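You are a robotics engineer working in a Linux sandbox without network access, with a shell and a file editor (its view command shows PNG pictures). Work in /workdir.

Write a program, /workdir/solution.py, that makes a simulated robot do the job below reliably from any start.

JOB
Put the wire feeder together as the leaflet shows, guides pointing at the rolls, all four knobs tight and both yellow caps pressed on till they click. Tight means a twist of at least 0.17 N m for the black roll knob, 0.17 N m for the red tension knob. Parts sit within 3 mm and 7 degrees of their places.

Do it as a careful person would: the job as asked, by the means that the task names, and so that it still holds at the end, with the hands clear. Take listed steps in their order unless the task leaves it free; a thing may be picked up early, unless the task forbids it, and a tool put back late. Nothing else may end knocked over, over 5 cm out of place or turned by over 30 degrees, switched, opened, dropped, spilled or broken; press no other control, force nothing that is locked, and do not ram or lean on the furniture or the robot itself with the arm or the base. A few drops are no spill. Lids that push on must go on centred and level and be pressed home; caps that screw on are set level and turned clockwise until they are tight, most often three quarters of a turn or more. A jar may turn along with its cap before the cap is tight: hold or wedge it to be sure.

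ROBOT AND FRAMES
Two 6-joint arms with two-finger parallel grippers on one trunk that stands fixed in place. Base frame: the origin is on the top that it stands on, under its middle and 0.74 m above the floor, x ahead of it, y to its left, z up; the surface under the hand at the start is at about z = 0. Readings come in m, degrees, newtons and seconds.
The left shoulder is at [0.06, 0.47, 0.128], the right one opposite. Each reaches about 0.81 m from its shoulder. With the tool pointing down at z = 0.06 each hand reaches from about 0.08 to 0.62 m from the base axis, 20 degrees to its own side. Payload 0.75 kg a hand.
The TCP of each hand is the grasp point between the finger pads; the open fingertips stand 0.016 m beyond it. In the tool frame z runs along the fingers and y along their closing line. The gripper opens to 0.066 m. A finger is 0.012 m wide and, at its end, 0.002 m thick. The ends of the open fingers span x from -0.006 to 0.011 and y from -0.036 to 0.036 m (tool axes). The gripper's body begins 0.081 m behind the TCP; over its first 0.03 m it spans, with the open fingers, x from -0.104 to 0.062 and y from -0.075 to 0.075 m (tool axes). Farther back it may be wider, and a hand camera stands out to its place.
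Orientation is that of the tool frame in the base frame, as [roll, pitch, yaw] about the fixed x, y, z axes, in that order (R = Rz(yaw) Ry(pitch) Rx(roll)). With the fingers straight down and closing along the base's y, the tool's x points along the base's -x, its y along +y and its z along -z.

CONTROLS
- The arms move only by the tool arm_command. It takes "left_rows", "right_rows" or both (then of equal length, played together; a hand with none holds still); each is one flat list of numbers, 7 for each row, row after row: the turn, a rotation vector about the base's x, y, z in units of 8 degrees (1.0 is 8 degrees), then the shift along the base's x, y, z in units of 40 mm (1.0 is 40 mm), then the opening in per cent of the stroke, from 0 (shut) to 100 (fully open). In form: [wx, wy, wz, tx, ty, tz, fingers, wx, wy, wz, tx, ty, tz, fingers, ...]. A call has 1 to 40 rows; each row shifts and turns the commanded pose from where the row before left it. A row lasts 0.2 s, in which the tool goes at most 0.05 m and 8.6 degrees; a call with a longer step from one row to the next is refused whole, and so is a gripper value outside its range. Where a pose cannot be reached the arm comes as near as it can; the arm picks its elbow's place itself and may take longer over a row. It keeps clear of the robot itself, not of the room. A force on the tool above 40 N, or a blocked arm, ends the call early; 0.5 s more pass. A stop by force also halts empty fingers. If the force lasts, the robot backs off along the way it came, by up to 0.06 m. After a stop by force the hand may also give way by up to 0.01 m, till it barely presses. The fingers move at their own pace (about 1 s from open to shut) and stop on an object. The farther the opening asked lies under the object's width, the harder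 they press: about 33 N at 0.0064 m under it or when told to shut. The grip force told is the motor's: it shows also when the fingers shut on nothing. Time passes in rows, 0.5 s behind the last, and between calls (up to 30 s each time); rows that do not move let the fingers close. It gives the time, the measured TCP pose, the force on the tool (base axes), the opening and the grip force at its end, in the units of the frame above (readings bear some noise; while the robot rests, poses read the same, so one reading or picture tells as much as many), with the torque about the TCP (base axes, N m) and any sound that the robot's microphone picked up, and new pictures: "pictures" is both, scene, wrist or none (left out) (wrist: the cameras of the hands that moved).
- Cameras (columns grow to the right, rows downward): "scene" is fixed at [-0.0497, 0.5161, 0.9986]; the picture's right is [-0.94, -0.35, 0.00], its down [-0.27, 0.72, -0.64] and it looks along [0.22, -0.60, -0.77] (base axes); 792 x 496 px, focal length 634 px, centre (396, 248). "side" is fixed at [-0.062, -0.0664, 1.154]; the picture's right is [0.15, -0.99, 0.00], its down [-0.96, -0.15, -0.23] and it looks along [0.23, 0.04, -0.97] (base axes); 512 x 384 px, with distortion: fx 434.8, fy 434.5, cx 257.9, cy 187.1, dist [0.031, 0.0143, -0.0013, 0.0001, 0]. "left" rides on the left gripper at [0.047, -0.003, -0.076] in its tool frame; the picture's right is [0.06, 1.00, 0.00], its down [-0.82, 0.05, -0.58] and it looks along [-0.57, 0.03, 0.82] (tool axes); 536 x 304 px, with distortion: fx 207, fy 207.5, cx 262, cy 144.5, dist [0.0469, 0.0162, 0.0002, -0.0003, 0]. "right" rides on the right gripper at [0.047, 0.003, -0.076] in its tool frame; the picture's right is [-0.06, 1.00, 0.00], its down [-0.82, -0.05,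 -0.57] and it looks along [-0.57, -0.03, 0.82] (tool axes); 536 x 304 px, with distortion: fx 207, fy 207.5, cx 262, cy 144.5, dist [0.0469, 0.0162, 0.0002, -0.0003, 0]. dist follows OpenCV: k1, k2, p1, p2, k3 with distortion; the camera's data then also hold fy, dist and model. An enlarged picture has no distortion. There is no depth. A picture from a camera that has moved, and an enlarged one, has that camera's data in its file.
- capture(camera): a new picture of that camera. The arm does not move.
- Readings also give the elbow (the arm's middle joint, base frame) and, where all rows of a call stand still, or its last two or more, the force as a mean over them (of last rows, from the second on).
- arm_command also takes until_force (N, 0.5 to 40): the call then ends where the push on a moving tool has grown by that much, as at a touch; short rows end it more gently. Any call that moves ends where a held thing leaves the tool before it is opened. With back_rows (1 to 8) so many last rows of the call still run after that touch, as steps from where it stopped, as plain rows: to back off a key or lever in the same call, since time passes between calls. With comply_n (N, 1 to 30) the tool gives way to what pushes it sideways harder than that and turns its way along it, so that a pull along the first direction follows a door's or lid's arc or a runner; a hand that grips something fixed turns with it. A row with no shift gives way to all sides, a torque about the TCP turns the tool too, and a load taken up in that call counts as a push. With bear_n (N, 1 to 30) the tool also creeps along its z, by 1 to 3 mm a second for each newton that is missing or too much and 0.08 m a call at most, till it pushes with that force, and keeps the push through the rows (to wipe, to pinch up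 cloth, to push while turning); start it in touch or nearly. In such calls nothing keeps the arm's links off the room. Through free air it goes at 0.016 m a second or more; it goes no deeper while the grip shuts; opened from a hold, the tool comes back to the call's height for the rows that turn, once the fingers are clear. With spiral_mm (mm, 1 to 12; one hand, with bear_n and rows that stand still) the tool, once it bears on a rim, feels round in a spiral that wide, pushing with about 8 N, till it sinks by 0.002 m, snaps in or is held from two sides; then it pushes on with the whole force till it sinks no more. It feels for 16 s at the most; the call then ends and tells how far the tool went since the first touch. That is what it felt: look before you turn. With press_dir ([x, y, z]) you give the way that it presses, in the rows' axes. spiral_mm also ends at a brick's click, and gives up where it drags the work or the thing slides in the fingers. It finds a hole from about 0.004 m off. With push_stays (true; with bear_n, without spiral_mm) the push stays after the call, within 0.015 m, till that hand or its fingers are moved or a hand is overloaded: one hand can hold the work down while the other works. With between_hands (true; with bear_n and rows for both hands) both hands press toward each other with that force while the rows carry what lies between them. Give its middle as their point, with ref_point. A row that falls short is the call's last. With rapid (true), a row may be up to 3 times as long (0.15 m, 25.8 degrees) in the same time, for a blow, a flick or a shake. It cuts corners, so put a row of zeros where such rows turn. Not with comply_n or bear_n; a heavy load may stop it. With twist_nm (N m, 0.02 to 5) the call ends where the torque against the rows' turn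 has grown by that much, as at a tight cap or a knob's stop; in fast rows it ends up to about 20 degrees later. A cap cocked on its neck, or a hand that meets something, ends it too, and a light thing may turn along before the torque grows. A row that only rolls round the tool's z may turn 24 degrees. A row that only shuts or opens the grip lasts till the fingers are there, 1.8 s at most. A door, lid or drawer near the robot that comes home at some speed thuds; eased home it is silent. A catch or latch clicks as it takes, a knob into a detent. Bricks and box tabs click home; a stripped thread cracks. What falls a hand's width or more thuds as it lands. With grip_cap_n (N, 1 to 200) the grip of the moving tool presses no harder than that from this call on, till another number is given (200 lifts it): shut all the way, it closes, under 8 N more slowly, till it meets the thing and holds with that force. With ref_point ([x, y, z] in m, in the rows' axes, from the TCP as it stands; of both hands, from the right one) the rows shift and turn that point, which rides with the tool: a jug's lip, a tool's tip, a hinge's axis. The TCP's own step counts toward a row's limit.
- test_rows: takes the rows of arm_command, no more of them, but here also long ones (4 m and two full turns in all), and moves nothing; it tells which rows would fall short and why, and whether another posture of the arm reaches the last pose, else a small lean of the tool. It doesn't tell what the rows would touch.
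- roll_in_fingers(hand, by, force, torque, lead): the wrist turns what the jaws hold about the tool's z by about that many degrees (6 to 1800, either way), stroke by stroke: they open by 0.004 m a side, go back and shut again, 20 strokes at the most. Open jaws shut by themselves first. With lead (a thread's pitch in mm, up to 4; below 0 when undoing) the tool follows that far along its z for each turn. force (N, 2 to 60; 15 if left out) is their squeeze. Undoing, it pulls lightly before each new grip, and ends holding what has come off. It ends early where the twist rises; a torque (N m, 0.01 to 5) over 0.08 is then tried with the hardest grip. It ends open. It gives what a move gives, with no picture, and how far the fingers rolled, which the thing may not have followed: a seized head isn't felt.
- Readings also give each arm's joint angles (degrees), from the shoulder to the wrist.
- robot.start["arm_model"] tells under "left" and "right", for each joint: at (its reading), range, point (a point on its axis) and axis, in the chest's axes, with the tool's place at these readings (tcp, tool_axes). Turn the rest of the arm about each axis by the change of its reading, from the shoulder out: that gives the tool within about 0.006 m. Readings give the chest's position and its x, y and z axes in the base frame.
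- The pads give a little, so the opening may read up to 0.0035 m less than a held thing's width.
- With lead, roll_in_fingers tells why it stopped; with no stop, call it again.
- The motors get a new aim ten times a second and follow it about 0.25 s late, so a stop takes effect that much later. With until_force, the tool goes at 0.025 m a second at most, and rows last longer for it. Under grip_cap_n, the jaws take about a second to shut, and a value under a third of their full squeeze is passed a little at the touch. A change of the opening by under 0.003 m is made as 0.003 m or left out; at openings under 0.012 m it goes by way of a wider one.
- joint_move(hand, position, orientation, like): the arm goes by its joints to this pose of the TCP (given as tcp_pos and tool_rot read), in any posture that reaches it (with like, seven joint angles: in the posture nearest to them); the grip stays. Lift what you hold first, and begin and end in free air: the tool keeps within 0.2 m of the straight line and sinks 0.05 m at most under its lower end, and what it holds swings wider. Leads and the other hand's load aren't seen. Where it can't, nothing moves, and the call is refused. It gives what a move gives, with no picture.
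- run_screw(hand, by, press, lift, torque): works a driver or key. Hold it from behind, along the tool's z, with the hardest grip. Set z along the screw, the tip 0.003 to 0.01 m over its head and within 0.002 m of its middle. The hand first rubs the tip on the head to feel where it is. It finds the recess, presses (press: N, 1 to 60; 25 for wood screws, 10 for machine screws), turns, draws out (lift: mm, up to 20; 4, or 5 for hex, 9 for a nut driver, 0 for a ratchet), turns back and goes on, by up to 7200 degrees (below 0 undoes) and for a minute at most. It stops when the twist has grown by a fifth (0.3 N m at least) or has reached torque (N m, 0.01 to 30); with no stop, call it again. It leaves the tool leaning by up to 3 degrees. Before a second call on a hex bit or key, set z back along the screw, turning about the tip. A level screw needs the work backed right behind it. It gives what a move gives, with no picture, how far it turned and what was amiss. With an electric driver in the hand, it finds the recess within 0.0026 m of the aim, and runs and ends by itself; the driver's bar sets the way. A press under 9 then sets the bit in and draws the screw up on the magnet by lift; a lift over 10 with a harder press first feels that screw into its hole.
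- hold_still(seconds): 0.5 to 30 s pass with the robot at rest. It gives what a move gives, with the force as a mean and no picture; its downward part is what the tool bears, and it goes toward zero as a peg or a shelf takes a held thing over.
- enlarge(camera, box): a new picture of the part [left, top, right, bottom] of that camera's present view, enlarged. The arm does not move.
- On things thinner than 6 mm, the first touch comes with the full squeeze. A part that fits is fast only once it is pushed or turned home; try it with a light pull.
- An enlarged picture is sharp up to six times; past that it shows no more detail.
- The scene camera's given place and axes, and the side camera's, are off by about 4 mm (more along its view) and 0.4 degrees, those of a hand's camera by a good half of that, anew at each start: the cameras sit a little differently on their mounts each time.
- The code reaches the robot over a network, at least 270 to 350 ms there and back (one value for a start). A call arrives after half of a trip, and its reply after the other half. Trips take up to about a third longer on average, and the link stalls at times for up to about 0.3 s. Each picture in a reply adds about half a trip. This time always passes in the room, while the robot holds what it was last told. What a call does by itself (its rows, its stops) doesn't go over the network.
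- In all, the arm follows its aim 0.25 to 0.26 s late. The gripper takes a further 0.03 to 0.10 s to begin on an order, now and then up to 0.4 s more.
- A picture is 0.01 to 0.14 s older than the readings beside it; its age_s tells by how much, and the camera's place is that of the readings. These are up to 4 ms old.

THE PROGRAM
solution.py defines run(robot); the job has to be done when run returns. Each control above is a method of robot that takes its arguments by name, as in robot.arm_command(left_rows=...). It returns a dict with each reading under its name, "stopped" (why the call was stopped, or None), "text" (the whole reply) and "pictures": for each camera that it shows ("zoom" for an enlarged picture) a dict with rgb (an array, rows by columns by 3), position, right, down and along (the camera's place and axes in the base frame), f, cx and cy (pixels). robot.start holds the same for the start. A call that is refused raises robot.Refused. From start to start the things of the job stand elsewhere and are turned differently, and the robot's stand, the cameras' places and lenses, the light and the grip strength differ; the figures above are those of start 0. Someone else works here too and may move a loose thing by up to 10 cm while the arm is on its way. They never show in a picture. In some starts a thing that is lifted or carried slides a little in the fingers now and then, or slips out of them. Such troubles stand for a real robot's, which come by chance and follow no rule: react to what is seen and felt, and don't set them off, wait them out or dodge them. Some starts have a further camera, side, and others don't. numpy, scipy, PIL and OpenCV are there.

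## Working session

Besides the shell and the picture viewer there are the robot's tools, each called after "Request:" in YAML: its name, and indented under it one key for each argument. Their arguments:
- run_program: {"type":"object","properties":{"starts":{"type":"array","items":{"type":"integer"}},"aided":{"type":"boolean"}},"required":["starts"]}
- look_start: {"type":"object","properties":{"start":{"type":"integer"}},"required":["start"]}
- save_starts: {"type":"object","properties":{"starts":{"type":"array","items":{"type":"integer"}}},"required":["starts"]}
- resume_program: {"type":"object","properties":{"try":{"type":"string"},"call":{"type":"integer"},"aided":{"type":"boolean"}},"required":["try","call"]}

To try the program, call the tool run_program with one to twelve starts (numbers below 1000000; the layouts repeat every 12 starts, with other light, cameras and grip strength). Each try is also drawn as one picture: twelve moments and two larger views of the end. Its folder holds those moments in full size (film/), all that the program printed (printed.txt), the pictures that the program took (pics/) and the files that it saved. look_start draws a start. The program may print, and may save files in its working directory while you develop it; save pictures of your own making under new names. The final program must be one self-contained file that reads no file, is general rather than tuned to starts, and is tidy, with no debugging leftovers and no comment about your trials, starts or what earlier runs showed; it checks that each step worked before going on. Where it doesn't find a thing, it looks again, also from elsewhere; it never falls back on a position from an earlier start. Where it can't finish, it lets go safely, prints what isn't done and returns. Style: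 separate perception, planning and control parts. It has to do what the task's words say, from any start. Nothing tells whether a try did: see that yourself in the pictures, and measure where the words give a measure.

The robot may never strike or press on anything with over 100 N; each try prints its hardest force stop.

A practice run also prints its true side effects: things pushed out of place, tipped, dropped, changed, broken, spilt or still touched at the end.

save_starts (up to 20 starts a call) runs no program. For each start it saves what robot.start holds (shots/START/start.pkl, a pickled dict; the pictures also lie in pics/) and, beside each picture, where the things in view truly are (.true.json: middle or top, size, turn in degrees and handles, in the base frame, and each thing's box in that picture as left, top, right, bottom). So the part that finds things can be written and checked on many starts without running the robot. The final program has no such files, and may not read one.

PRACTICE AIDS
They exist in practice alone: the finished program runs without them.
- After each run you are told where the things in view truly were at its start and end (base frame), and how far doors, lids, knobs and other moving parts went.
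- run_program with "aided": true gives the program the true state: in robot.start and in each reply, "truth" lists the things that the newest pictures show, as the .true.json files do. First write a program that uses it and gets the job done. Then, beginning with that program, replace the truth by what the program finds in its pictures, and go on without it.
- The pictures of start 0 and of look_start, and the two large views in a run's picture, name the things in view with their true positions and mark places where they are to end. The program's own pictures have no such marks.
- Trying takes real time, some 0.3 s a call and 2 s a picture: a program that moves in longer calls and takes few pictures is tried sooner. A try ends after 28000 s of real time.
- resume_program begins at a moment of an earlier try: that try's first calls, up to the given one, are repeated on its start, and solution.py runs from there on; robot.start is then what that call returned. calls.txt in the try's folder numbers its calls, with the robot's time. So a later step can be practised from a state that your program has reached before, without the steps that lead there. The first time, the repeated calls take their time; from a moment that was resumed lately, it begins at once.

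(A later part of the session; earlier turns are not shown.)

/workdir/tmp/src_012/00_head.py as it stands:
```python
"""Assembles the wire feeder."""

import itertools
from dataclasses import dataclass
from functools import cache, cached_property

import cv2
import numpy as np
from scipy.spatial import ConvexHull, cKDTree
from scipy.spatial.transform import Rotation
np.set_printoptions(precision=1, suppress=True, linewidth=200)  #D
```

```bash
cd /workdir; cat src/00_head.py src/10_geometry.py src/20_shapes.py src/25_hand.py
```

```text
"""Assembles the wire feeder."""

import itertools
from collections import Counter
from contextlib import suppress
from dataclasses import dataclass
from functools import cache, cached_property

import cv2
import numpy as np
from scipy.spatial import ConvexHull, cKDTree
from scipy.spatial.transform import Rotation
np.set_printoptions(precision=1, suppress=True, linewidth=200)  #D
# =============================================================================
# Geometry
# =============================================================================

MM = 0.001
DEG = np.pi / 180
X, Y, Z = np.eye(3)


def turn(vector):
    """Rotation matrix of a rotation vector."""
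    return cv2.Rodrigues(np.asarray(vector, float))[0]


def turn_vector(matrix):
    return Rotation.from_matrix(matrix).as_rotvec()


def frame(position=(0, 0, 0), rotation=None):
    pose = np.eye(4)
    pose[:3, 3] = position
    if rotation is not None:
        pose[:3, :3] = rotation
    return pose


def upright(position, yaw=0.0):
    return frame(position, turn(Z * yaw))


def inverse(pose):
    return frame(-pose[:3, :3].T @ pose[:3, 3], pose[:3, :3].T)


def carry(pose, points):
    """Points of a frame, given in that frame's parent."""
    return np.asarray(points) @ pose[:3, :3].T + pose[:3, 3]


def shifted(pose, shift):
    return frame(pose[:3, 3] + shift, pose[:3, :3])


def nudged(pose, step):
    """The pose turned about its own origin by step[:3] and shifted by step[3:], in its parent's axes."""
    return frame(pose[:3, 3] + step[3:], turn(step[:3]) @ pose[:3, :3])


def step_between(start, end):
    """The step for which nudged(start, step) is end."""
    return np.r_[turn_vector(end[:3, :3] @ start[:3, :3].T), end[:3, 3] - start[:3, 3]]


def heading(vector):
    return np.arctan2(vector[1], vector[0])


def wrapped(angle, period=2 * np.pi):
    return (angle + period / 2) % period - period / 2


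def unit(vectors):
    return vectors / np.maximum(np.linalg.norm(vectors, axis=-1, keepdims=True), 1e-12)


def tilt_of(pose):
    return np.arccos(np.clip(pose[2, 2], -1, 1))


def turn_onto(start, end):
    """The smallest rotation that takes one direction to another."""
    return turn(unit(np.cross(start, end)) * np.arccos(np.clip(start @ end, -1, 1)))


def turned_about(pose, point, rotation):
    return frame(point + rotation @ (pose[:3, 3] - point), rotation @ pose[:3, :3])


def line_samples(start, end, spacing):
    """Points along a straight edge, and its direction at each."""
    count = max(2, int(round(np.linalg.norm(end - start) / spacing)))
    along = (np.arange(count)[:, None] + 0.5) / count
    return start + along * (end - start), np.tile(unit(end - start), (count, 1))


class Solid:
    """A rigid shape built from boxes and turned pieces; the building methods take millimetres.

    It keeps its edges as sample points (with direction and the normals of the two faces that
    meet there) and its volume as convex pieces (sets of planes), which hide edges behind them.
    """

    SIDES = 12

    def __init__(self, spacing=2.0):
        self.spacing = spacing * MM
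        self.creases = np.zeros((0, 4, 3))
        self.cones = []
        self.planes = np.zeros((0, self.SIDES + 2, 4))
        self.corners = []
        self.balls = np.zeros((0, 4))

    def _add_creases(self, points, directions, normals_a, normals_b):
        rows = np.stack(np.broadcast_arrays(points, directions, normals_a, normals_b), axis=1)
        self.creases = np.concatenate([self.creases, rows])

    def _add_piece(self, normals, corners):
        planes = np.c_[normals, (normals @ corners.T).max(axis=1)]
        self.planes = np.concatenate([self.planes, np.resize(planes, (1,) + self.planes.shape[1:])])
        self.corners.append(corners)
        middle = corners.mean(axis=0)
        self.balls = np.vstack([self.balls, np.r_[middle, np.linalg.norm(corners - middle, axis=1).max()]])

    def block(self, corners, edges=True):
        """A piece with six flat faces; its corners come in the order of a box's (x slowest, z fastest)."""
        grid = np.reshape(corners, (2, 2, 2, 3)) * MM
        normals = np.zeros((3, 2, 3))
        for axis, side in itertools.product(range(3), range(2)):
            face = grid.take(side, axis)
            normal = unit(np.cross(face[1, 1] - face[0, 0], face[1, 0] - face[0, 1]))
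            normals[axis, side] = normal * np.sign(normal @ (face[0, 0] - grid.mean(axis=(0, 1, 2))))
        self._add_piece(normals.reshape(6, 3), grid.reshape(8, 3))
        for (i, j), side_i, side_j in itertools.product(((1, 0), (2, 0), (2, 1)), range(2), range(2)) if edges else ():
            start, end = grid.take(side_i, i).take(side_j, j)
            self._add_creases(*line_samples(start, end, self.spacing), normals[i, side_i], normals[j, side_j])
        return self

    def box(self, low, high, edges=True):
        return self.block(list(itertools.product(*zip(low, high))), edges)

    def turned(self, origin, axis, profile, edges=True, soft=()):
        """A body of revolution; the profile lists (height, radius), soft the rims that show no edge."""
        origin, profile = np.array(origin) * MM, np.array(profile) * MM
        across = unit(np.cross(axis, Y if abs(axis[1]) < 0.9 else X))

        def spokes(count):
            angles = (np.arange(count)[:, None] + 0.5) * 2 * np.pi / count
            return np.cos(angles) * across + np.sin(angles) * np.cross(axis, across)

        slopes = [np.array([-1.0, 0.0])]
        for (h0, r0), (h1, r1) in zip(profile, profile[1:]):
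            slopes.append(unit(np.array([r0 - r1, h1 - h0])))
            if h1 > h0:
                ring = spokes(self.SIDES)
                corners = np.r_[origin + h0 * axis + r0 * ring, origin + h1 * axis + r1 * ring]
                self._add_piece(np.r_[slopes[-1][0] * axis + slopes[-1][1] * ring, [axis, -axis]], corners)
                self.planes[-1, :self.SIDES, 3] -= 0.035 * max(r0, r1) * slopes[-1][1]
                if edges and h1 - h0 > 2 * MM:
                    self.cones.append((origin + h0 * axis, origin + h1 * axis, r0, r1))
        slopes.append(np.array([1.0, 0.0]))
        for i, (height, radius) in enumerate(profile if edges else ()):
            if i not in soft:
                ring = spokes(max(8, int(2 * np.pi * radius / self.spacing)))
                normals = [s[0] * axis + s[1] * ring for s in slopes[i:i + 2]]
                self._add_creases(origin + height * axis + radius * ring, np.cross(axis, ring), *normals)
        return self

    def round_mark(self, middle, radius, normal=Z):
        """The rim of a round hole or patch in a level face."""
        count = max(10, int(2 * np.pi * radius * MM / self.spacing))
        angles = np.arange(count)[:, None] * 2 * np.pi / count
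        ring = np.cos(angles) * X + np.sin(angles) * Y
        self._add_creases((middle + radius * ring) * MM, np.cross(Z, ring), normal, normal)
        return self

    def line_mark(self, start, end, normal):
        """A straight edge that shows from the side to which the normal points."""
        self._add_creases(*line_samples(np.array(start) * MM, np.array(end) * MM, self.spacing), normal, normal)
        return self

    def square_mark(self, middle, length, width, normal=Z):
        """The rim of a rectangular hole in a level face."""
        corners = middle + np.array([(1, 1, 0), (-1, 1, 0), (-1, -1, 0), (1, -1, 0)]) * (length / 2, width / 2, 0)
        for start, end in zip(corners, np.roll(corners, 1, axis=0)):
            self.line_mark(start, end, normal)
        return self

    def edges_from(self, eye):
        """Points and directions of the edges that face an eye, and which of them are outlines."""
        points, directions, normals_a, normals_b = self.creases.transpose(1, 0, 2)
        sight = unit(eye - points)
        facing_a, facing_b = (sight * normals_a).sum(axis=1), (sight * normals_b).sum(axis=1)
        least = np.minimum(facing_a, facing_b)
        keep = (np.maximum(facing_a, facing_b) > 0.05) & ((least < 0) | (least > 0.12))
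        found = [(points[keep], directions[keep], least[keep] < 0)]
        for foot, head, r0, r1 in self.cones:
            length = np.linalg.norm(head - foot)
            axis = (head - foot) / length
            height = (eye - foot) @ axis
            aside = eye - foot - height * axis
            cosine = (r0 + (r1 - r0) * height / length) / max(np.linalg.norm(aside), 1e-9)
            if abs(cosine) < 0.97:
                toward = unit(aside)
                sideways = np.sqrt(1 - cosine ** 2) * np.cross(axis, toward)
                for spoke in (cosine * toward + sideways, cosine * toward - sideways):
                    limb = line_samples(foot + r0 * spoke, head + r1 * spoke, self.spacing)
                    found.append((*limb, np.ones(len(limb[0]), bool)))
        points, directions, outline = (np.concatenate(column) for column in zip(*found))
        seen = ~self.hides(eye, points, -0.15 * MM)
        return points[seen], directions[seen], outline[seen]

    def hides(self, eye, points, margin):
        """Which points lie, seen from the eye, in or behind this solid grown by a margin."""
        rays = points - eye
        to_balls = self.balls[:, :3] - eye
        miss = (to_balls ** 2).sum(axis=1) - (unit(rays) @ to_balls.T) ** 2
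        ray, piece = np.nonzero(miss < (self.balls[:, 3] + 2 * abs(margin)) ** 2)
        room = (self.planes[..., 3] + margin - self.planes[..., :3] @ eye)[piece]
        rate = np.einsum('nkj,nj->nk', self.planes[piece, :, :3], rays[ray])
        rate[np.abs(rate) < 1e-12] = 1e-12
        enter = np.where(rate < 0, room / rate, 0.0).max(axis=1, initial=0.0)
        leave = np.where(rate > 0, room / rate, 1.0).min(axis=1, initial=1.0)
        hidden = np.zeros(len(points), bool)
        hidden[ray[enter < leave]] = True
        return hidden

    def clearance(self, points):
        """About how far each point lies outside the solid (below zero: inside)."""
        beyond = points @ self.planes[..., :3].reshape(-1, 3).T - self.planes[..., 3].ravel()
        return beyond.reshape(len(points), len(self.planes), -1).max(axis=2).min(axis=1)

    @cached_property
    def points(self):
        return np.concatenate(self.corners)

    @cached_property
    def middle(self):
        return (self.points.min(axis=0) + self.points.max(axis=0)) / 2

    @cached_property
    def radius(self):
        return np.linalg.norm(self.points - self.middle, axis=1).max()
# =============================================================================
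# The feeder and its parts (millimetres)
# =============================================================================
# The plate's frame lies on its top face, in the middle pocket: x runs along the wire (blue to
# brass), y toward the motor. A part's frame lies under its middle; a guide points along its x.

PLATE_HEIGHT = 35 * MM
POCKETS = [(-94, 0), (0, 0), (94, 0)]
SHAFTS = [(-45, -20), (45, -20)]
PINS = [(-19, 46.1), (19, 46.1)]
STUDS = [(-71, 46.1), (71, 46.1)]


def plate_shape():
    shape = Solid(3.0).box((-118, -55, -8), (118, 70, 0)).box((-115.5, -52.5, -35), (115.5, 67.5, -8))
    shape.box((-26, 70, -35), (26, 122, 17), edges=False).turned((0, 96, -8), X, [(26, 25), (110, 25)], edges=False)
    shape.box((-141, -13, -35), (141, 13, -29), edges=False)
    shape.spacing = 2 * MM
    for x, y in POCKETS:
        shape.square_mark((x, y, 0), 23, 15)
    for x, y in SHAFTS:
        shape.turned((x, y, 0), Z, [(0, 14.9), (5.6, 14.9)]).turned((x, y, 0), Z, [(19.2, 2.8), (30.2, 2.8)])
        shape.box((x - 5.7, y - 5.7, 5.6), (x + 5.7, y + 5.7, 19.2))
    for x, y in PINS:
        shape.turned((x, y, 0), Z, [(0, 3.9), (25.9, 3.9)])
    for x, y in STUDS:
        shape.turned((x, y, 0), Z, [(0, 3.7), (32.7, 3.7)])
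    return shape


def roll_shape():
    shape = Solid(1.5).turned((0, 0, 0), Z, [(0.3, 19.9), (13.3, 19.9), (14, 19.4)], soft=(1,))
    shape.spacing = 0.8 * MM
    return shape.square_mark((0, 0, 14), 12.5, 12.5).square_mark((0, 0, 0.3), 12.5, 12.5, -Z)


def lever_shape():
    shape = Solid(2.0).box((-37, -12, 0), (37, 12, 18)).box((-11, -42, 0), (11, -12, 3), edges=False)
    shape.turned((0, -31.1, 0), Z, [(5, 15.1), (18.5, 15.1), (19.3, 14.5)], soft=(1,)).round_mark((0, -31.1, 19.3), 11.1)
    shape.turned((0, -31.1, 0), Z, [(19.3, 5.5), (23, 4.5)], edges=False)
    shape.spacing = 1 * MM
    for x in (-26, 26):
        shape.round_mark((x, 0, 18), 4.65).round_mark((x, 0, 0), 4.65, -Z)
    return shape


def knob_shape(radius, height, chamfer, bore):
    shape = Solid(1.2).turned((0, 0, 0), Z, [(0, radius), (height - chamfer, radius), (height, radius - chamfer)])
    shape.spacing = 0.6 * MM
    return shape.round_mark((0, 0, 0), bore, -Z)


def grip(point, width, degrees=90):
    """A pinch: where the pads' middle lies on the part, their closing line, and the width between them."""
    return np.array(point) * MM, turn(Z * degrees * DEG) @ X, width * MM


@dataclass(eq=False)
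class Kind:
    """A sort of part. `period` is the turn after which it looks the same (0: it is round).
    Its `grips` are firm enough to fit it by; the `spare_grips` only serve to move it."""
    name: str
    colour: str
    shape: Solid
    period: float
    grips: list
    spare_grips: tuple = ()

    @cached_property
    def spins(self):
        """The turns about its own axis that leave it as it is."""
        return [upright((0, 0, 0), angle) for angle in np.arange(0, 359 * DEG, self.period or 15 * DEG)]

    @cached_property
    def rests(self):
        """The poses in which it can lie on a level top, with its middle over the origin; upright comes first."""
        faces, middle, downs = ConvexHull(self.shape.points).equations, self.shape.middle, []
        for face in faces[np.argsort(faces[:, 2])]:
            under_middle = middle - face[:3] * (face[:3] @ middle + face[3])
            stable = (faces @ np.r_[under_middle, 1]).max() < 1e-9
            if stable and all(spin[:3, :3] @ down @ face[:3] < 0.93 for down in downs for spin in self.spins):
                downs.append(face[:3])
        poses = [frame(rotation=turn_onto(unit(down + 1e-9 * Y), -Z)) @ frame(-middle) for down in downs]
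        return [shifted(pose, -carry(pose, self.shape.points)[:, 2].min() * Z) for pose in poses]


@dataclass(eq=False)
class Step:
    """One part to fit. All heights count up from its seat: it first meets the plate at `entry`
    (with the point `leading` of its underside) and slides down freely as far as `rest`."""
    kind: Kind
    place: tuple
    yaw: float
    entry: float
    rest: float = 0.0
    fastening: str = ''
    leading: tuple = (0, 0)

    @property
    def seat(self):
        return upright(np.array(self.place) * MM, self.yaw)

    def __str__(self):
        return f'{self.kind.name} ({("inlet side", "middle", "outlet side")[int(np.sign(self.place[0])) + 1]})'


def guide(name, colour, tail):
    shape = Solid(1.2).box((-10.9, -6.9, 0), (10.9, 6.9, 29.9)).turned((0, 0, 21), X, NOSE, soft=(1,))
    shape.turned((0, 0, 21), -X, tail, soft=range(1, len(tail) - 1))
    front, back = NOSE[-1][0], tail[-1][0]
    spare_grips = (grip((15, 0, 24), 10), grip(((front - back) / 2, 0, 21), front + back, 0))
    if tail is NOSE:
        return Kind(name, colour, shape, 180 * DEG, [grip((0, 0, 21), 14)], spare_grips)
    return Kind(name, colour, shape, 360 * DEG, [grip((0, 0, 21), 14)], (*spare_grips, grip((3 - back, 0, 24), 2 * tail[-1][1])))


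NOSE = [(10.9, 4.95), (17.2, 4.95), (28.1, 1.7)]
PLATE = plate_shape()
PLATE_TOP = np.array([(-118, -55, 35), (118, -55, 35), (118, 70, 35), (-118, 70, 35)]) * MM
MOTOR_TOP = np.array([(x, y, 46) for x in range(-20, 105, 8) for y in (84, 96, 108)]) * MM

BLUE_GUIDE = guide('blue guide', 'blue', [(10.9, 4), (20.2, 6.9)])
WHITE_GUIDE = guide('white guide', 'white', NOSE)
BRASS_GUIDE = guide('brass guide', 'brass', [(10.9, 5.5), (23, 5.5)])
ROLL = Kind('drive roll', 'steel', roll_shape(), 90 * DEG, [grip((0, 0, 11.5), 40, degrees) for degrees in (90, 75, 105)])
ROLL_KNOB = Kind('black roll knob', 'black', knob_shape(12.7, 18, 1.6, 3.4), 0, [grip((0, 0, 11.5), 25)])
LEVER = Kind('pressure arm', 'steel', lever_shape(), 360 * DEG, [grip((x, 0, 10.5), 24) for x in (-28, 28)])
CAP = Kind('yellow cap', 'yellow', knob_shape(8, 16, 1.3, 4.3), 0, [grip((0, 0, 12.5), 16)])
TENSION_KNOB = Kind('red tension knob', 'red', knob_shape(12.7, 32, 1.6, 4.3), 0, [grip((0, 0, 18), 25)])

LEAFLET_STEPS = [
    Step(BLUE_GUIDE, (*POCKETS[0], -8), 0, 8 * MM),
    Step(WHITE_GUIDE, (*POCKETS[1], -8), 0, 8 * MM),
    Step(BRASS_GUIDE, (*POCKETS[2], -8), np.pi, 8 * MM),
    *(Step(ROLL, (*shaft, 6), 0, 13.5 * MM) for shaft in SHAFTS),
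    *(Step(ROLL_KNOB, (*shaft, 20), 0, 10.5 * MM, 6 * MM, 'thread') for shaft in SHAFTS),
    *(Step(LEVER, (45 * side, 46.1, 0), 0, 33 * MM, leading=(26 * side, 0)) for side in (-1, 1)),
    *(Step(CAP, (*pin, 18), 0, 8 * MM, 3 * MM, 'snap') for pin in PINS),
    *(Step(TENSION_KNOB, (*stud, 18), 0, 15 * MM, 8 * MM, 'thread') for stud in STUDS),
]

LEAFLET_FACE = np.array([(-209, 0, 2), (209, 0, 2), (209, 151, 263), (-209, 151, 263)]) * MM
LEAFLET = Solid().block([(x, y, z) for x in (-222, 222) for y, z in ((-3, 0), (150, 267), (198, 0), (162, 267))], edges=False)
TABLE_GRID = np.array([(x, y, 0) for x in np.arange(-0.06, 0.66, 0.015) for y in np.arange(-0.58, 0.30, 0.015)])
# =============================================================================
# The robot's own shapes (millimetres; the hand in its tool frame)
# =============================================================================

PAD_MIDDLE = np.array([2.6, 0, 0]) * MM
PINCH = np.array([1.5, 0, 8]) * MM
FINGERS_DOWN = frame(rotation=turn(X * np.pi))
FULL_OPENING = 66 * MM
ARM_BASE = (Solid().turned((0, 0, 0), Z, [(0, 108), (10, 108)], edges=False)
            .turned((0, 0, 0), Z, [(10, 62), (70, 78), (160, 78)], edges=False)
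            .box((-200, -55, 0), (0, 55, 60), edges=False))
TRUNK = (Solid().turned((0, 0, 0), Z, [(0, 47), (40, 47), (95, 32)], edges=False)
         .turned((0, 0, 60), unit(np.array([-0.3, 0, 1])), [(0, 22), (600, 22)], edges=False))


def finger_shapes(opening):
    """The two fingers; their edges are the lines that stand out in the hand camera's pictures."""
    shape = Solid(1.5)
    for side in (-1, 1):
        def place(points):
            return (np.array(points) + (0, opening / 2 / MM, 0)) * (1, side, 1) + PAD_MIDDLE / MM
        shape.block(place([(-36.0, 8.6, -70), (-4.6, 0, 16), (-36.0, 36.0, -70), (-4.6, 3.3, 16),
                           (23.3, 8.6, -70), (4.6, 0, 16), (23.3, 36.0, -70), (4.6, 3.3, 16)]), edges=False)
        shape.block(place(list(itertools.product((-36, 25), (24, 44), (-70, -43)))), edges=False)
        for line in ([(4.97, 3.89, 14.92), (11.40, 15.12, -14.60)], [(3.8, -0.06, 16), (-3.8, -0.06, 16)],
                     [(-5.40, 0.13, 14.17), (-26.96, 6.17, -45)]):
            shape.line_mark(*place(line), X)
    return shape


@cache
def hand_points(opening):
    """Points all over the fingers and the hand, to test what they would touch."""
    finger = []
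    for z in (16, 12, 7, 2, -4, -12, -22, -32):
        back = 16 - z
        finger += itertools.product(np.linspace(-5 - 0.36 * back, 5 + 0.22 * back, 3 + back // 12), (0, 3.5 + 0.38 * back), [z])
    finger += itertools.product((-36, -16, 5, 25), (6, 25, 44), (-43, -70, -111))
    finger = np.array(finger) + (PAD_MIDDLE + opening / 2 * Y) / MM
    body = [*itertools.product((-104, -75), (-25, 0, 25), (-80, -115, -150)), *itertools.product((62,), (-20, 20), (-70, -111)),
            *itertools.product((-35, 35), (-35, 35), (-150, -190, -230))]
    return np.concatenate([finger, finger * (1, -1, 1), body]) * MM
```

```bash
cd /workdir; cat src/30_fit.py src/35_colour.py src/38_spot.py
```

```text
# =============================================================================
# Perception: pictures, and fitting shapes to their edges
# =============================================================================

class View:
    """One picture with its camera model. `pose` is the camera's place in the base frame."""

    def __init__(self, picture):
        self.rgb = np.ascontiguousarray(picture['rgb'], np.uint8)
        self.image = cv2.GaussianBlur(self.rgb.astype(np.float32), (0, 0), 0.6)
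        self.focal = np.array([picture['f'], picture.get('fy', picture['f'])], float)
        self.centre = np.array([picture['cx'], picture['cy']], float) - 0.5
        self.distortion = np.array(picture.get('dist', np.zeros(5)), float)
        axes = np.column_stack([picture[name] for name in ('right', 'down', 'along')])
        left, _, right = np.linalg.svd(axes)
        self.pose = frame(picture['position'], left @ right)
        self.size = np.array(self.rgb.shape[1::-1])
        self.free = np.ones(self.rgb.shape[:2], bool)

    def pixels(self, points):
        """Pixel places of points given in the camera's frame."""
        depth = np.maximum(points[:, 2], 1e-3)
        x, y = np.clip(points[:, 0] / depth, -3, 3), np.clip(points[:, 1] / depth, -3, 3)
        k1, k2, p1, p2, k3 = self.distortion
        r2 = x * x + y * y
        gain = 1 + r2 * (k1 + r2 * (k2 + r2 * k3))
        bent = np.stack([x * gain + 2 * p1 * x * y + p2 * (r2 + 2 * x * x),
                         y * gain + p1 * (r2 + 2 * y * y) + 2 * p2 * x * y], axis=1)
        return bent * self.focal + self.centre

    def pixels_of_base(self, points):
        return self.pixels(carry(inverse(self.pose), np.atleast_2d(points)))

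    def values(self, mark, points):
        """What a map of the picture holds at points of the base frame; zero where the view doesn't show them."""
        pixels = self.pixels_of_base(points.reshape(-1, 3)).reshape(-1, points.shape[-2], 2)
        return cv2.remap(np.float32(mark * self.free), np.float32(pixels), None, cv2.INTER_LINEAR).reshape(points.shape[:-1])

    def rays(self, pixels):
        """The sight lines through pixels, in the camera's frame."""
        matrix = np.array([[self.focal[0], 0, self.centre[0]], [0, self.focal[1], self.centre[1]], [0, 0, 1]])
        flat = cv2.undistortPoints(np.reshape(pixels, (-1, 1, 2)).astype(float), matrix, self.distortion)[:, 0]
        return np.c_[flat, np.ones(len(flat))]

    def leave_out(self, solid, camera):
        """Marks the pixels that show a solid close by as covered; the camera's pose is given in its frame."""
        columns, rows = np.meshgrid(*(np.arange(1.5, length, 4) for length in self.size))
        covered = solid.hides(camera[:3, 3], carry(camera, self.rays(np.dstack([columns, rows]))), 1.5 * MM)
        self.free &= cv2.resize(np.float32(covered.reshape(rows.shape)), tuple(self.size)) < 0.4

    def on_level(self, pixels, height):
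        """Where the sight lines through pixels meet a level plane, in the base frame."""
        rays = self.rays(pixels) @ self.pose[:3, :3].T
        return self.pose[:3, 3] + rays * ((height - self.pose[2, 3]) / np.minimum(rays[:, 2:], -1e-3))

    def shows(self, pixels, border=2):
        """Which pixel places lie in the picture and aren't covered by the fingers."""
        inside = ((pixels >= border) & (pixels <= self.size - 1 - border)).all(axis=1)
        column, row = np.round(pixels[inside]).astype(int).T
        inside[inside] = self.free[row, column]
        return inside

    @cached_property
    def edge_maps(self):
        """How clear an edge there is at each pixel (0 to 255), for each of eight directions of its normal."""
        by_column = cv2.Sobel(self.image, cv2.CV_32F, 1, 0, scale=0.25)
        by_row = cv2.Sobel(self.image, cv2.CV_32F, 0, 1, scale=0.25)
        cc, cr, rr = ((a * b).sum(axis=2) for a, b in ((by_column, by_column), (by_column, by_row), (by_row, by_row)))
        floor = cc + rr + (6.0 + 0.1 * self.image.mean(axis=2)) ** 2
        maps = []
        for angle in np.arange(8) * np.pi / 8:
            c, s = float(np.cos(angle)), float(np.sin(angle))
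            clear = ((c * c * cc + 2 * c * s * cr + s * s * rr) / floor) ** 3 * self.free
            maps.append(np.uint8(255 * cv2.GaussianBlur(clear, (0, 0), 1.0)))
        return np.array(maps)

    def sample(self, pixels):
        pixels = pixels.astype(np.float32)
        return cv2.remap(self.image, pixels[..., 0], pixels[..., 1], cv2.INTER_LINEAR, borderMode=cv2.BORDER_REPLICATE)


@dataclass
class Fit:
    """A shape's pose in a camera's frame, with how firmly the picture fixes it."""
    pose: np.ndarray
    information: np.ndarray
    support: float
    count: int


class EdgeSet:
    """The visible edge points of a solid at a pose in a view's camera frame."""

    def __init__(self, view, solid, pose, screens=()):
        points, directions, outline = solid.edges_from(inverse(pose)[:3, 3])
        in_camera = carry(pose, points)
        seen = view.shows(view.pixels(in_camera)) & (in_camera[:, 2] > 0.02)
        for other, other_pose, margin in screens:
            back = inverse(other_pose)
            seen[seen] = ~other.hides(back[:3, 3], carry(back, in_camera[seen]), margin)
        self.view, self.points, self.directions, self.outline = view, points[seen], directions[seen], outline[seen]

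    def __len__(self):
        return len(self.points)

    def project(self, pose):
        """Pixel places of the points, and the edges' normals in the picture."""
        pixels = self.view.pixels(carry(pose, self.points))
        along = unit(self.view.pixels(carry(pose, self.points + 1e-4 * self.directions)) - pixels)
        return pixels, along[:, ::-1] * (1, -1)

    def slopes(self, pose, pixels, normals):
        """How each point moves along its normal (pixels) with a small step of the pose."""
        in_camera = carry(pose, self.points)
        by_shift = np.stack([((self.view.pixels(in_camera + 1e-5 * axis) - pixels) * normals).sum(axis=1)
                             for axis in (X, Y, Z)], axis=1) / 1e-5
        return np.c_[np.cross(in_camera - pose[:3, 3], by_shift), by_shift]

    def candidates(self, pixels, normals, reach):
        """Colour edges found along each normal: their offsets (pixels) and strengths (0 to 1)."""
        offsets = np.arange(-reach - 1.5, reach + 1.6, 0.5)
        line = pixels[:, None] + offsets[:, None] * normals[:, None]
        aside = (normals[:, ::-1] * (1, -1))[:, None]
        colour = sum(self.view.sample(line + k * aside) for k in (-1.2, 0, 1.2)) / 3
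        jump = np.linalg.norm(colour[:, 3:] - colour[:, :-3], axis=2)
        level = colour[:, 2:-3].mean(axis=2)
        before, peak, after = jump[:, :-2], jump[:, 1:-1], jump[:, 2:]
        places = offsets[2:-3] + 0.25 + 0.25 * np.clip((before - after) / np.minimum(before - 2 * peak + after, -1e-6), -1, 1)
        contrast = (peak / (4.0 + 0.07 * level)) ** 2
        return places, np.where((peak > before) & (peak >= after), contrast / (1 + contrast), 0.0) ** 2


def slide_onto_edges(view, solid, pose, reach, screens=()):
    """Tries all shifts of the solid's edges across the picture: gives the best one (pixels) and its score."""
    edges = EdgeSet(view, solid, pose, screens)
    if len(edges) < 10:
        return np.zeros(2), 0.0
    pixels, normals = edges.project(pose)
    bins = np.round(np.arctan2(normals[:, 1], normals[:, 0]) * 8 / np.pi).astype(int) % 8
    reach, stride = int(reach), 1 + len(edges) // 200
    votes = np.zeros((2 * reach + 1, 2 * reach + 1), np.int32)
    for (column, row), direction in zip(np.round(pixels[::stride]).astype(int) - reach, bins[::stride]):
        patch = view.edge_maps[direction, max(row, 0):row + 2 * reach + 1, max(column, 0):column + 2 * reach + 1]
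        top, left = max(-row, 0), max(-column, 0)
        votes[top:top + patch.shape[0], left:left + patch.shape[1]] += patch
    row, column = np.unravel_index(votes.argmax(), votes.shape)
    return np.array([column, row]) - reach, votes.max() / 255 / len(bins[::stride])


def match_edges(places, strengths, expected, spread):
    """Softly pairs edge points with the candidates near them: gives offsets to go, and weights."""
    misses = places - expected[:, None]
    odds = strengths * np.exp(-0.5 * (misses / spread) ** 2)
    total = odds.sum(axis=1) + 1e-9
    return (odds * misses).sum(axis=1) / total, total / (total + 0.15)


def refine_pose(view, solid, pose, covariance, reach=5.0, screens=(), prior=None):
    """Moves a solid (pose in the camera's frame) until its edges lie on the picture's edges.

    The covariance is that of a step (see `nudged`) away from the prior pose; reach is how
    many pixels the edges may be off at first.
    """
    prior = pose if prior is None else prior
    stiffness = np.linalg.inv(covariance)
    for reach, spreads in ((reach, np.geomspace(reach / 2, 1.0, 5)), (3.0, (1.0, 0.8, 0.7, 0.6))):
        edges = EdgeSet(view, solid, pose, screens)
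        if len(edges) < 10:
            return Fit(pose, np.zeros((6, 6)), 0.0, len(edges))
        pixels, normals = edges.project(pose)
        places, strengths = edges.candidates(pixels, normals, reach)
        slopes = edges.slopes(pose, pixels, normals)
        from_prior, step = step_between(prior, pose), np.zeros(6)
        for spread in np.repeat(spreads, 2):
            misses, weights = match_edges(places, strengths, slopes @ step, spread)
            pull = slopes.T * (weights / (1.5 * spread) ** 2)
            information = pull @ slopes
            step += np.linalg.solve(information + stiffness, pull @ misses - stiffness @ (from_prior + step))
        pose = nudged(pose, step)
    near = strengths * np.exp(-0.5 * ((places - (slopes @ step)[:, None]) / 0.8) ** 2)
    return Fit(pose, information, float(near.max(axis=1).mean()), len(edges))


def locate(view, solid, pose, covariance, screens=(), guesses=1):
    """Finds a solid near an expected pose: slides several guesses onto the edges and refines the best."""
    edges = EdgeSet(view, solid, pose, screens)
    if len(edges) < 10:
        return Fit(pose, np.zeros((6, 6)), 0.0, len(edges))
    middle = edges.points.mean(axis=0, keepdims=True)
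    pixel = view.pixels(carry(pose, middle))[0]
    moves = np.column_stack([view.pixels(carry(nudged(pose, 1e-5 * step), middle))[0] - pixel for step in np.eye(6)]) / 1e-5
    in_pixels = moves @ covariance @ moves.T + 0.25 * np.eye(2)
    step_per_pixel = covariance @ moves.T @ np.linalg.inv(in_pixels)
    reach = np.clip(3 * np.sqrt(in_pixels.diagonal().max()), 3, 70)
    steps = np.random.default_rng(0).normal(size=(guesses, 6)) @ np.linalg.cholesky(covariance).T
    steps[0] = 0
    slid = []
    for step in steps:
        step = step - step_per_pixel @ moves @ step
        shift, score = slide_onto_edges(view, solid, nudged(pose, step), reach, screens)
        slid.append((score, nudged(pose, step + step_per_pixel @ shift)))
    slid.sort(key=lambda entry: -entry[0])
    starts = [start for _, start in slid[:1 + guesses // 10]] + [pose]
    fits = [refine_pose(view, solid, start, covariance, 6.0, screens, pose) for start in starts]
    return max(fits, key=lambda fit: fit.support * min(1.0, fit.count / (0.7 * len(edges))))


def in_axes(covariance, rotation):
    """The covariance of a step, for a step whose two vectors are multiplied by the rotation."""
    both = np.kron(np.eye(2), rotation)
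    return both @ covariance @ both.T


def about_point(covariance, lever):
    """The covariance of a step, taken about a point that lies a lever away from its own."""
    move = np.eye(6)
    move[3:, :3] = np.cross(np.eye(3), lever).T
    return move @ covariance @ move.T


def scatter(degrees, millimetres):
    """A step's covariance from its standard deviations."""
    return np.diag(np.r_[np.broadcast_to(degrees, 3) * DEG, np.broadcast_to(millimetres, 3) * MM] ** 2)
# =============================================================================
# Perception: colours, the plate and the leaflets
# =============================================================================

def ramp(value, zero, one):
    return np.clip((value - zero) / (one - zero), 0, 1)


class Colours:
    """A view's colours as seen against the table's own, which takes out light and colour cast."""

    def __init__(self, view):
        self.view = view
        red, green, blue = np.log(view.image + 6).transpose(2, 0, 1)
        tones = np.stack([red - green, blue - green, green], axis=2)
        pixels = view.pixels_of_base(TABLE_GRID)
        column, row = np.round(pixels[view.shows(pixels)]).astype(int).T
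        samples = tones[row, column]
        wood = samples[(samples[:, 0] > 0.08) & (samples[:, 1] < -0.2)]
        self.table_tone = np.median(wood, axis=0) if len(wood) > 10 else np.array([0.3, -0.4, 4.6])
        self.redder, self.bluer, self.lighter = (tones - np.float32(self.table_tone)).transpose(2, 0, 1)

    @cached_property
    def marks(self):
        """For each colour's name, how much each pixel has that colour (0 to 1)."""
        redder, bluer, lighter = self.redder, self.bluer, self.lighter
        neutral = ramp(redder, -0.42, -0.3) * ramp(redder, 0.2, 0.08) * ramp(bluer, -0.2, -0.08)
        grey, dark = neutral * ramp(bluer, 0.07, 0.18), neutral * ramp(lighter, -1.0, -1.4)
        golden = ramp(redder, 0.36, 0.24) * ramp(redder, -0.3, -0.15)
        return {'wood': ramp(np.hypot(redder, bluer), 0.22, 0.12) * ramp(lighter, -1.2, -0.8),
                'teal': ramp(redder, -0.4, -0.6) * ramp(bluer, 0.75, 0.6),
                'paper': ramp(bluer, 0.12, 0.22) * ramp(lighter, 0.0, 0.25),
                'steel': grey,
                'white': grey * ramp(lighter, -0.9, -0.5),
                'black': np.maximum(grey * ramp(lighter, 0.4, 0.0), dark),
                'blue': ramp(bluer, 0.42, 0.58) * ramp(redder, -0.1, -0.2),
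                'red': ramp(redder, 0.3, 0.5) * ramp(bluer, -0.5, -0.3),
                'brass': golden * ramp(bluer, -0.1, -0.25),
                'yellow': golden * ramp(bluer, -0.25, -0.5)}


def rectangle_probes(corners):
    """Points inside and just outside a rectangle, and the weight of each (below zero outside)."""
    origin, along, across = corners[0], corners[1] - corners[0], corners[3] - corners[0]
    size = np.linalg.norm([along, across], axis=1)
    spots = np.random.default_rng(0).uniform(-20 * MM, size + 20 * MM, (900, 2))
    depth = np.minimum(spots, size - spots).min(axis=1)
    keep = (depth < 15 * MM) | (np.arange(len(spots)) % 6 == 0)
    inside = depth[keep] > 0
    return origin + spots[keep] / size @ [along, across], np.where(inside, 1 / inside.sum(), -0.7 / (~inside).sum())


def best_placement(marks, corners, tries):
    """Where a rectangle (x, y, yaw) best covers what is marked in several views, and how well.

    marks: (view, how much each pixel has the rectangle's colour, weight). tries: places to start from.
    """
    probes, weights = rectangle_probes(corners)
    random = np.random.default_rng(0)

    def cover(places, stride):
        x, y, z = probes[::stride].T
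        cos, sin = np.cos(places[:, 2:]), np.sin(places[:, 2:])
        points = np.stack(np.broadcast_arrays(places[:, :1] + cos * x - sin * y, places[:, 1:2] + sin * x + cos * y, z), axis=2)
        return sum(weight * stride * view.values(mark - 0.25, points) @ weights[::stride] for view, mark, weight in marks)

    for spread, stride in ((30, 6), (20, 4), (10, 3), (5, 2), (2, 1)):
        best = tries[np.argsort(-cover(tries, stride))[:15]]
        tries = np.r_[best, np.repeat(best, 20, axis=0) + random.normal(size=(20 * len(best), 3)) * spread * MM * (1, 1, 6)]
    scores = cover(tries, 1)
    x, y, yaw = tries[scores.argmax()]
    return upright((x, y, 0), yaw), scores.max()


def find_plate(views):
    """The plate's rough pose, or None. Its motor tells which way round it stands."""
    marks = [Colours(view).marks for view in views]
    tries = np.random.default_rng(0).uniform((0.0, -0.6, -np.pi), (0.65, 0.3, 0), (3000, 3))
    pose, score = best_placement([(view, mark['teal'], 1.0) for view, mark in zip(views, marks)], PLATE_TOP, tries)

    def motor_seen(pose):
        return sum(view.values(mark['black'] - mark['wood'], carry(pose, MOTOR_TOP)).sum() for view, mark in zip(views, marks))

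    pose = max(pose, pose @ upright((0, 15 * MM, 0), np.pi), key=motor_seen)
    return shifted(pose, PLATE_HEIGHT * Z) if score > 0.2 else None


def find_leaflets(views, weights):
    """The poses of the leaflets, which stand on the table facing the robot."""
    marks = [(view, Colours(view).marks['paper'], weight) for view, weight in zip(views, weights)]
    tries = np.random.default_rng(0).uniform((0.33, -0.55, -125 * DEG), (0.65, 0.5, -55 * DEG), (2000, 3))
    found = []
    while len(found) < 2:
        pose, score = best_placement(marks, LEAFLET_FACE, tries)
        print('   leaflet', carry(pose, (0, .0955, 0)) / MM, heading(pose[:3, 0]) / DEG, score)  #D
        if score < 0.1:
            break
        found.append(pose)
        tries = tries[np.linalg.norm(tries[:, :2] - pose[:2, 3], axis=1) > 0.42]
    return found
# =============================================================================
# Perception: spotting parts by colour and outline
# =============================================================================

def hidden_by(solids, eye, points, margin):
    """Which points lie, seen from the eye, in or behind any of the solids, given as (shape, pose)."""
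    hidden = np.zeros(len(points), bool)
    for shape, pose in solids:
        back = inverse(pose)
        hidden[~hidden] = shape.hides(carry(back, eye), carry(back, points[~hidden]), margin)
    return hidden


class Patch:
    """The piece of a view around a place, seen square on: where it has a colour, and where known things cover it."""

    CELL = 1.5 * MM

    def __init__(self, view, mark, middle, radius, level, solids):
        eye, ahead = view.pose[:3, 3], carry(inverse(view.pose), middle)
        self.pose = view.pose @ frame(rotation=turn_onto(Z, unit(ahead)))
        self.distance, self.level, self.half = np.linalg.norm(ahead), level, int(radius / self.CELL) + 6
        across = np.arange(-self.half, self.half + 1) * self.CELL
        size = (len(across), len(across))
        rays = np.dstack([*np.meshgrid(across, across), np.full(size, self.distance)]).reshape(-1, 3) @ self.pose[:3, :3].T
        pixels = view.pixels_of_base(eye + rays)
        self.near = [(shape, pose) for shape, pose in solids
                     if np.hypot(*carry(inverse(self.pose) @ pose, shape.middle)[:2]) < shape.radius + 2 * radius]

        def open_down_to(height, margin):
            points = eye + rays * (height - eye[2]) / np.minimum(rays[:, 2:], -1e-3)
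            return (view.shows(pixels) & ~hidden_by(self.near, eye, points, margin)).reshape(size)

        self.mark = cv2.remap(mark, np.float32(pixels.reshape(*size, 2)), None, cv2.INTER_LINEAR)
        self.shown, self.plain = open_down_to(middle[2], MM), open_down_to(level + 3.5 * MM, 3 * MM)

    def outline(self, kind, pose, whole=False):
        """The cells that a part covers with its colour; the sides of steel parts mirror the table instead."""
        cells = np.zeros_like(self.mark)
        for corners in kind.shape.corners:
            corners = carry(pose, corners)
            if kind.colour == 'steel' and not whole:
                corners = corners[corners[:, 2] > max(corners[:, 2].mean(), self.level + 4 * MM)]
            seen = carry(inverse(self.pose), corners)
            places = seen[:, :2] / seen[:, 2:] * self.distance / self.CELL + self.half
            if len(places):
                cv2.fillConvexPoly(cells, cv2.convexHull(np.int32(16 * places)), 1.0, shift=4)
        return cells

    def slide(self, kind, pose, reach):
        """Shifts a part at its level to where it covers most of the colour: gives how much, and the pose."""
        reach = int(reach / self.CELL)
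        gains = cv2.matchTemplate((self.mark - 0.4) * self.shown, self.outline(kind, pose)[reach:-reach, reach:-reach], cv2.TM_CCORR)
        row, column = np.unravel_index(gains.argmax(), gains.shape)
        shift = self.pose[:3, :2] @ (column - reach, row - reach) * self.CELL
        return gains.max(), shifted(pose, shift - self.pose[:3, 2] * shift[2] / self.pose[2, 2])

    def judge(self, kind, pose):
        """How much of a part shows, and how much more of the colour there is inside its outline than around it."""
        away = cv2.distanceTransform(np.uint8(self.outline(kind, pose, whole=True) == 0), cv2.DIST_L2, 3)
        inside, around = (self.outline(kind, pose) > 0) & self.shown, (away > 1.2) & (away < 4.2) & self.plain
        return self.shown[away < 2.2].mean(), self.mark[inside].sum() / (inside.sum() + 1) - self.mark[around].sum() / (around.sum() + 1)


@dataclass(eq=False)
class Part:
    """A part and its pose (in the base frame, or in the tool's while it is held), and how well it was seen."""
    kind: Kind
    pose: np.ndarray
    distance: float = np.inf
    share: float = 0.0
    contrast: float = 0.0
    support: float = 0.0

    @property
    def middle(self):
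        return carry(self.pose, self.kind.shape.middle)

    @property
    def level(self):
        return carry(self.pose, self.kind.shape.points)[:, 2].min()

    @property
    def likeness(self):
        return self.contrast + self.support - 0.1 * (tilt_of(self.pose) > 0.3)

    @property
    def sharpness(self):
        return self.share ** 2 / self.distance


def match_part(view, mark, kind, place, rests, solids):
    """The part of a kind that best explains the view near a place on a level top."""
    reach = max(12 * MM, 0.4 * kind.shape.radius)
    patch = Patch(view, mark, place + kind.shape.middle[2] * Z, kind.shape.radius + reach, place[2], solids)
    tries = [patch.slide(kind, upright(place, yaw) @ rest, reach) for rest in rests
             for yaw in np.arange(0, 2 * np.pi if tilt_of(rest) > 0.3 else kind.period or 0.1, 15.001 * DEG)]
    tries.sort(key=lambda entry: -entry[0])
    found = [Part(kind, tries[0][1], patch.distance, *patch.judge(kind, tries[0][1]))]
    if found[0].share < 0.35 or found[0].contrast < 0.38:
        return found[0]
    to_camera = inverse(view.pose)
    screens = [(shape, to_camera @ pose, MM) for shape, pose in patch.near]
    doubt = in_axes(scatter((0.2, 0.2, 6), (2, 2, 0.5)), to_camera[:3, :3])
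    for gain, pose in tries[:6 * len(rests)]:
        if gain >= 0.75 * tries[0][0]:
            fit = locate(view, kind.shape, to_camera @ pose, doubt, screens)
            pose = nudged(pose, step_between(pose, view.pose @ fit.pose) * (0, 0, 1, 1, 1, 0))
            found.append(Part(kind, pose, patch.distance, *patch.judge(kind, pose), fit.support))
    return max(found, key=lambda part: part.likeness + 0.3 * part.share)


def spot_parts(view, marks, wanted, solids, plate):
    """Possible parts in the patches of colour that no known solid explains; wanted maps kinds to their rests."""
    eye, found = view.pose[:3, 3], []
    pixels = np.dstack(np.meshgrid(*(np.arange(1.5, length, 4) for length in view.size)))
    tops = view.on_level(pixels, PLATE_HEIGHT + 3.5 * MM)
    on_plate = (np.abs(carry(inverse(plate), tops) - PLATE_TOP.mean(axis=0)) < np.ptp(PLATE_TOP, axis=0) / 2)[:, :2].all(axis=1)
    points = np.where(on_plate[:, None], tops, view.on_level(pixels, 3.5 * MM))
    plain = ~hidden_by(solids, eye, points, 3 * MM) & (np.linalg.norm(points - eye, axis=1) < 0.45)
    plain, on_plate = (cv2.resize(np.float32(flags.reshape(pixels.shape[:2])), tuple(view.size)) > 0.5 for flags in (plain, on_plate))
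    for kind, rests in wanted.items():
        blobs = np.uint8((cv2.GaussianBlur(marks[kind.colour], (0, 0), 1.2) > 0.4) & plain & view.free)
        _, _, sizes, middles = cv2.connectedComponentsWithStats(blobs)
        for count, pixel in zip(sizes[1:, cv2.CC_STAT_AREA], middles[1:]):
            level = PLATE_HEIGHT * on_plate[int(pixel[1]), int(pixel[0])]
            middle = view.on_level(pixel, level + kind.shape.middle[2])[0]
            ahead = carry(inverse(view.pose), middle)
            area = count * ahead[2] ** 3 / np.linalg.norm(ahead) / view.focal.prod()
            on_table = (np.abs(middle - TABLE_GRID.mean(axis=0)) < np.ptp(TABLE_GRID, axis=0) / 2)[:2].all()
            if on_table and 0.2 < area / kind.shape.radius ** 2 < 4.5:
                found.append(match_part(view, marks[kind.colour], kind, np.r_[middle[:2], level], rests, solids))
    return found
```

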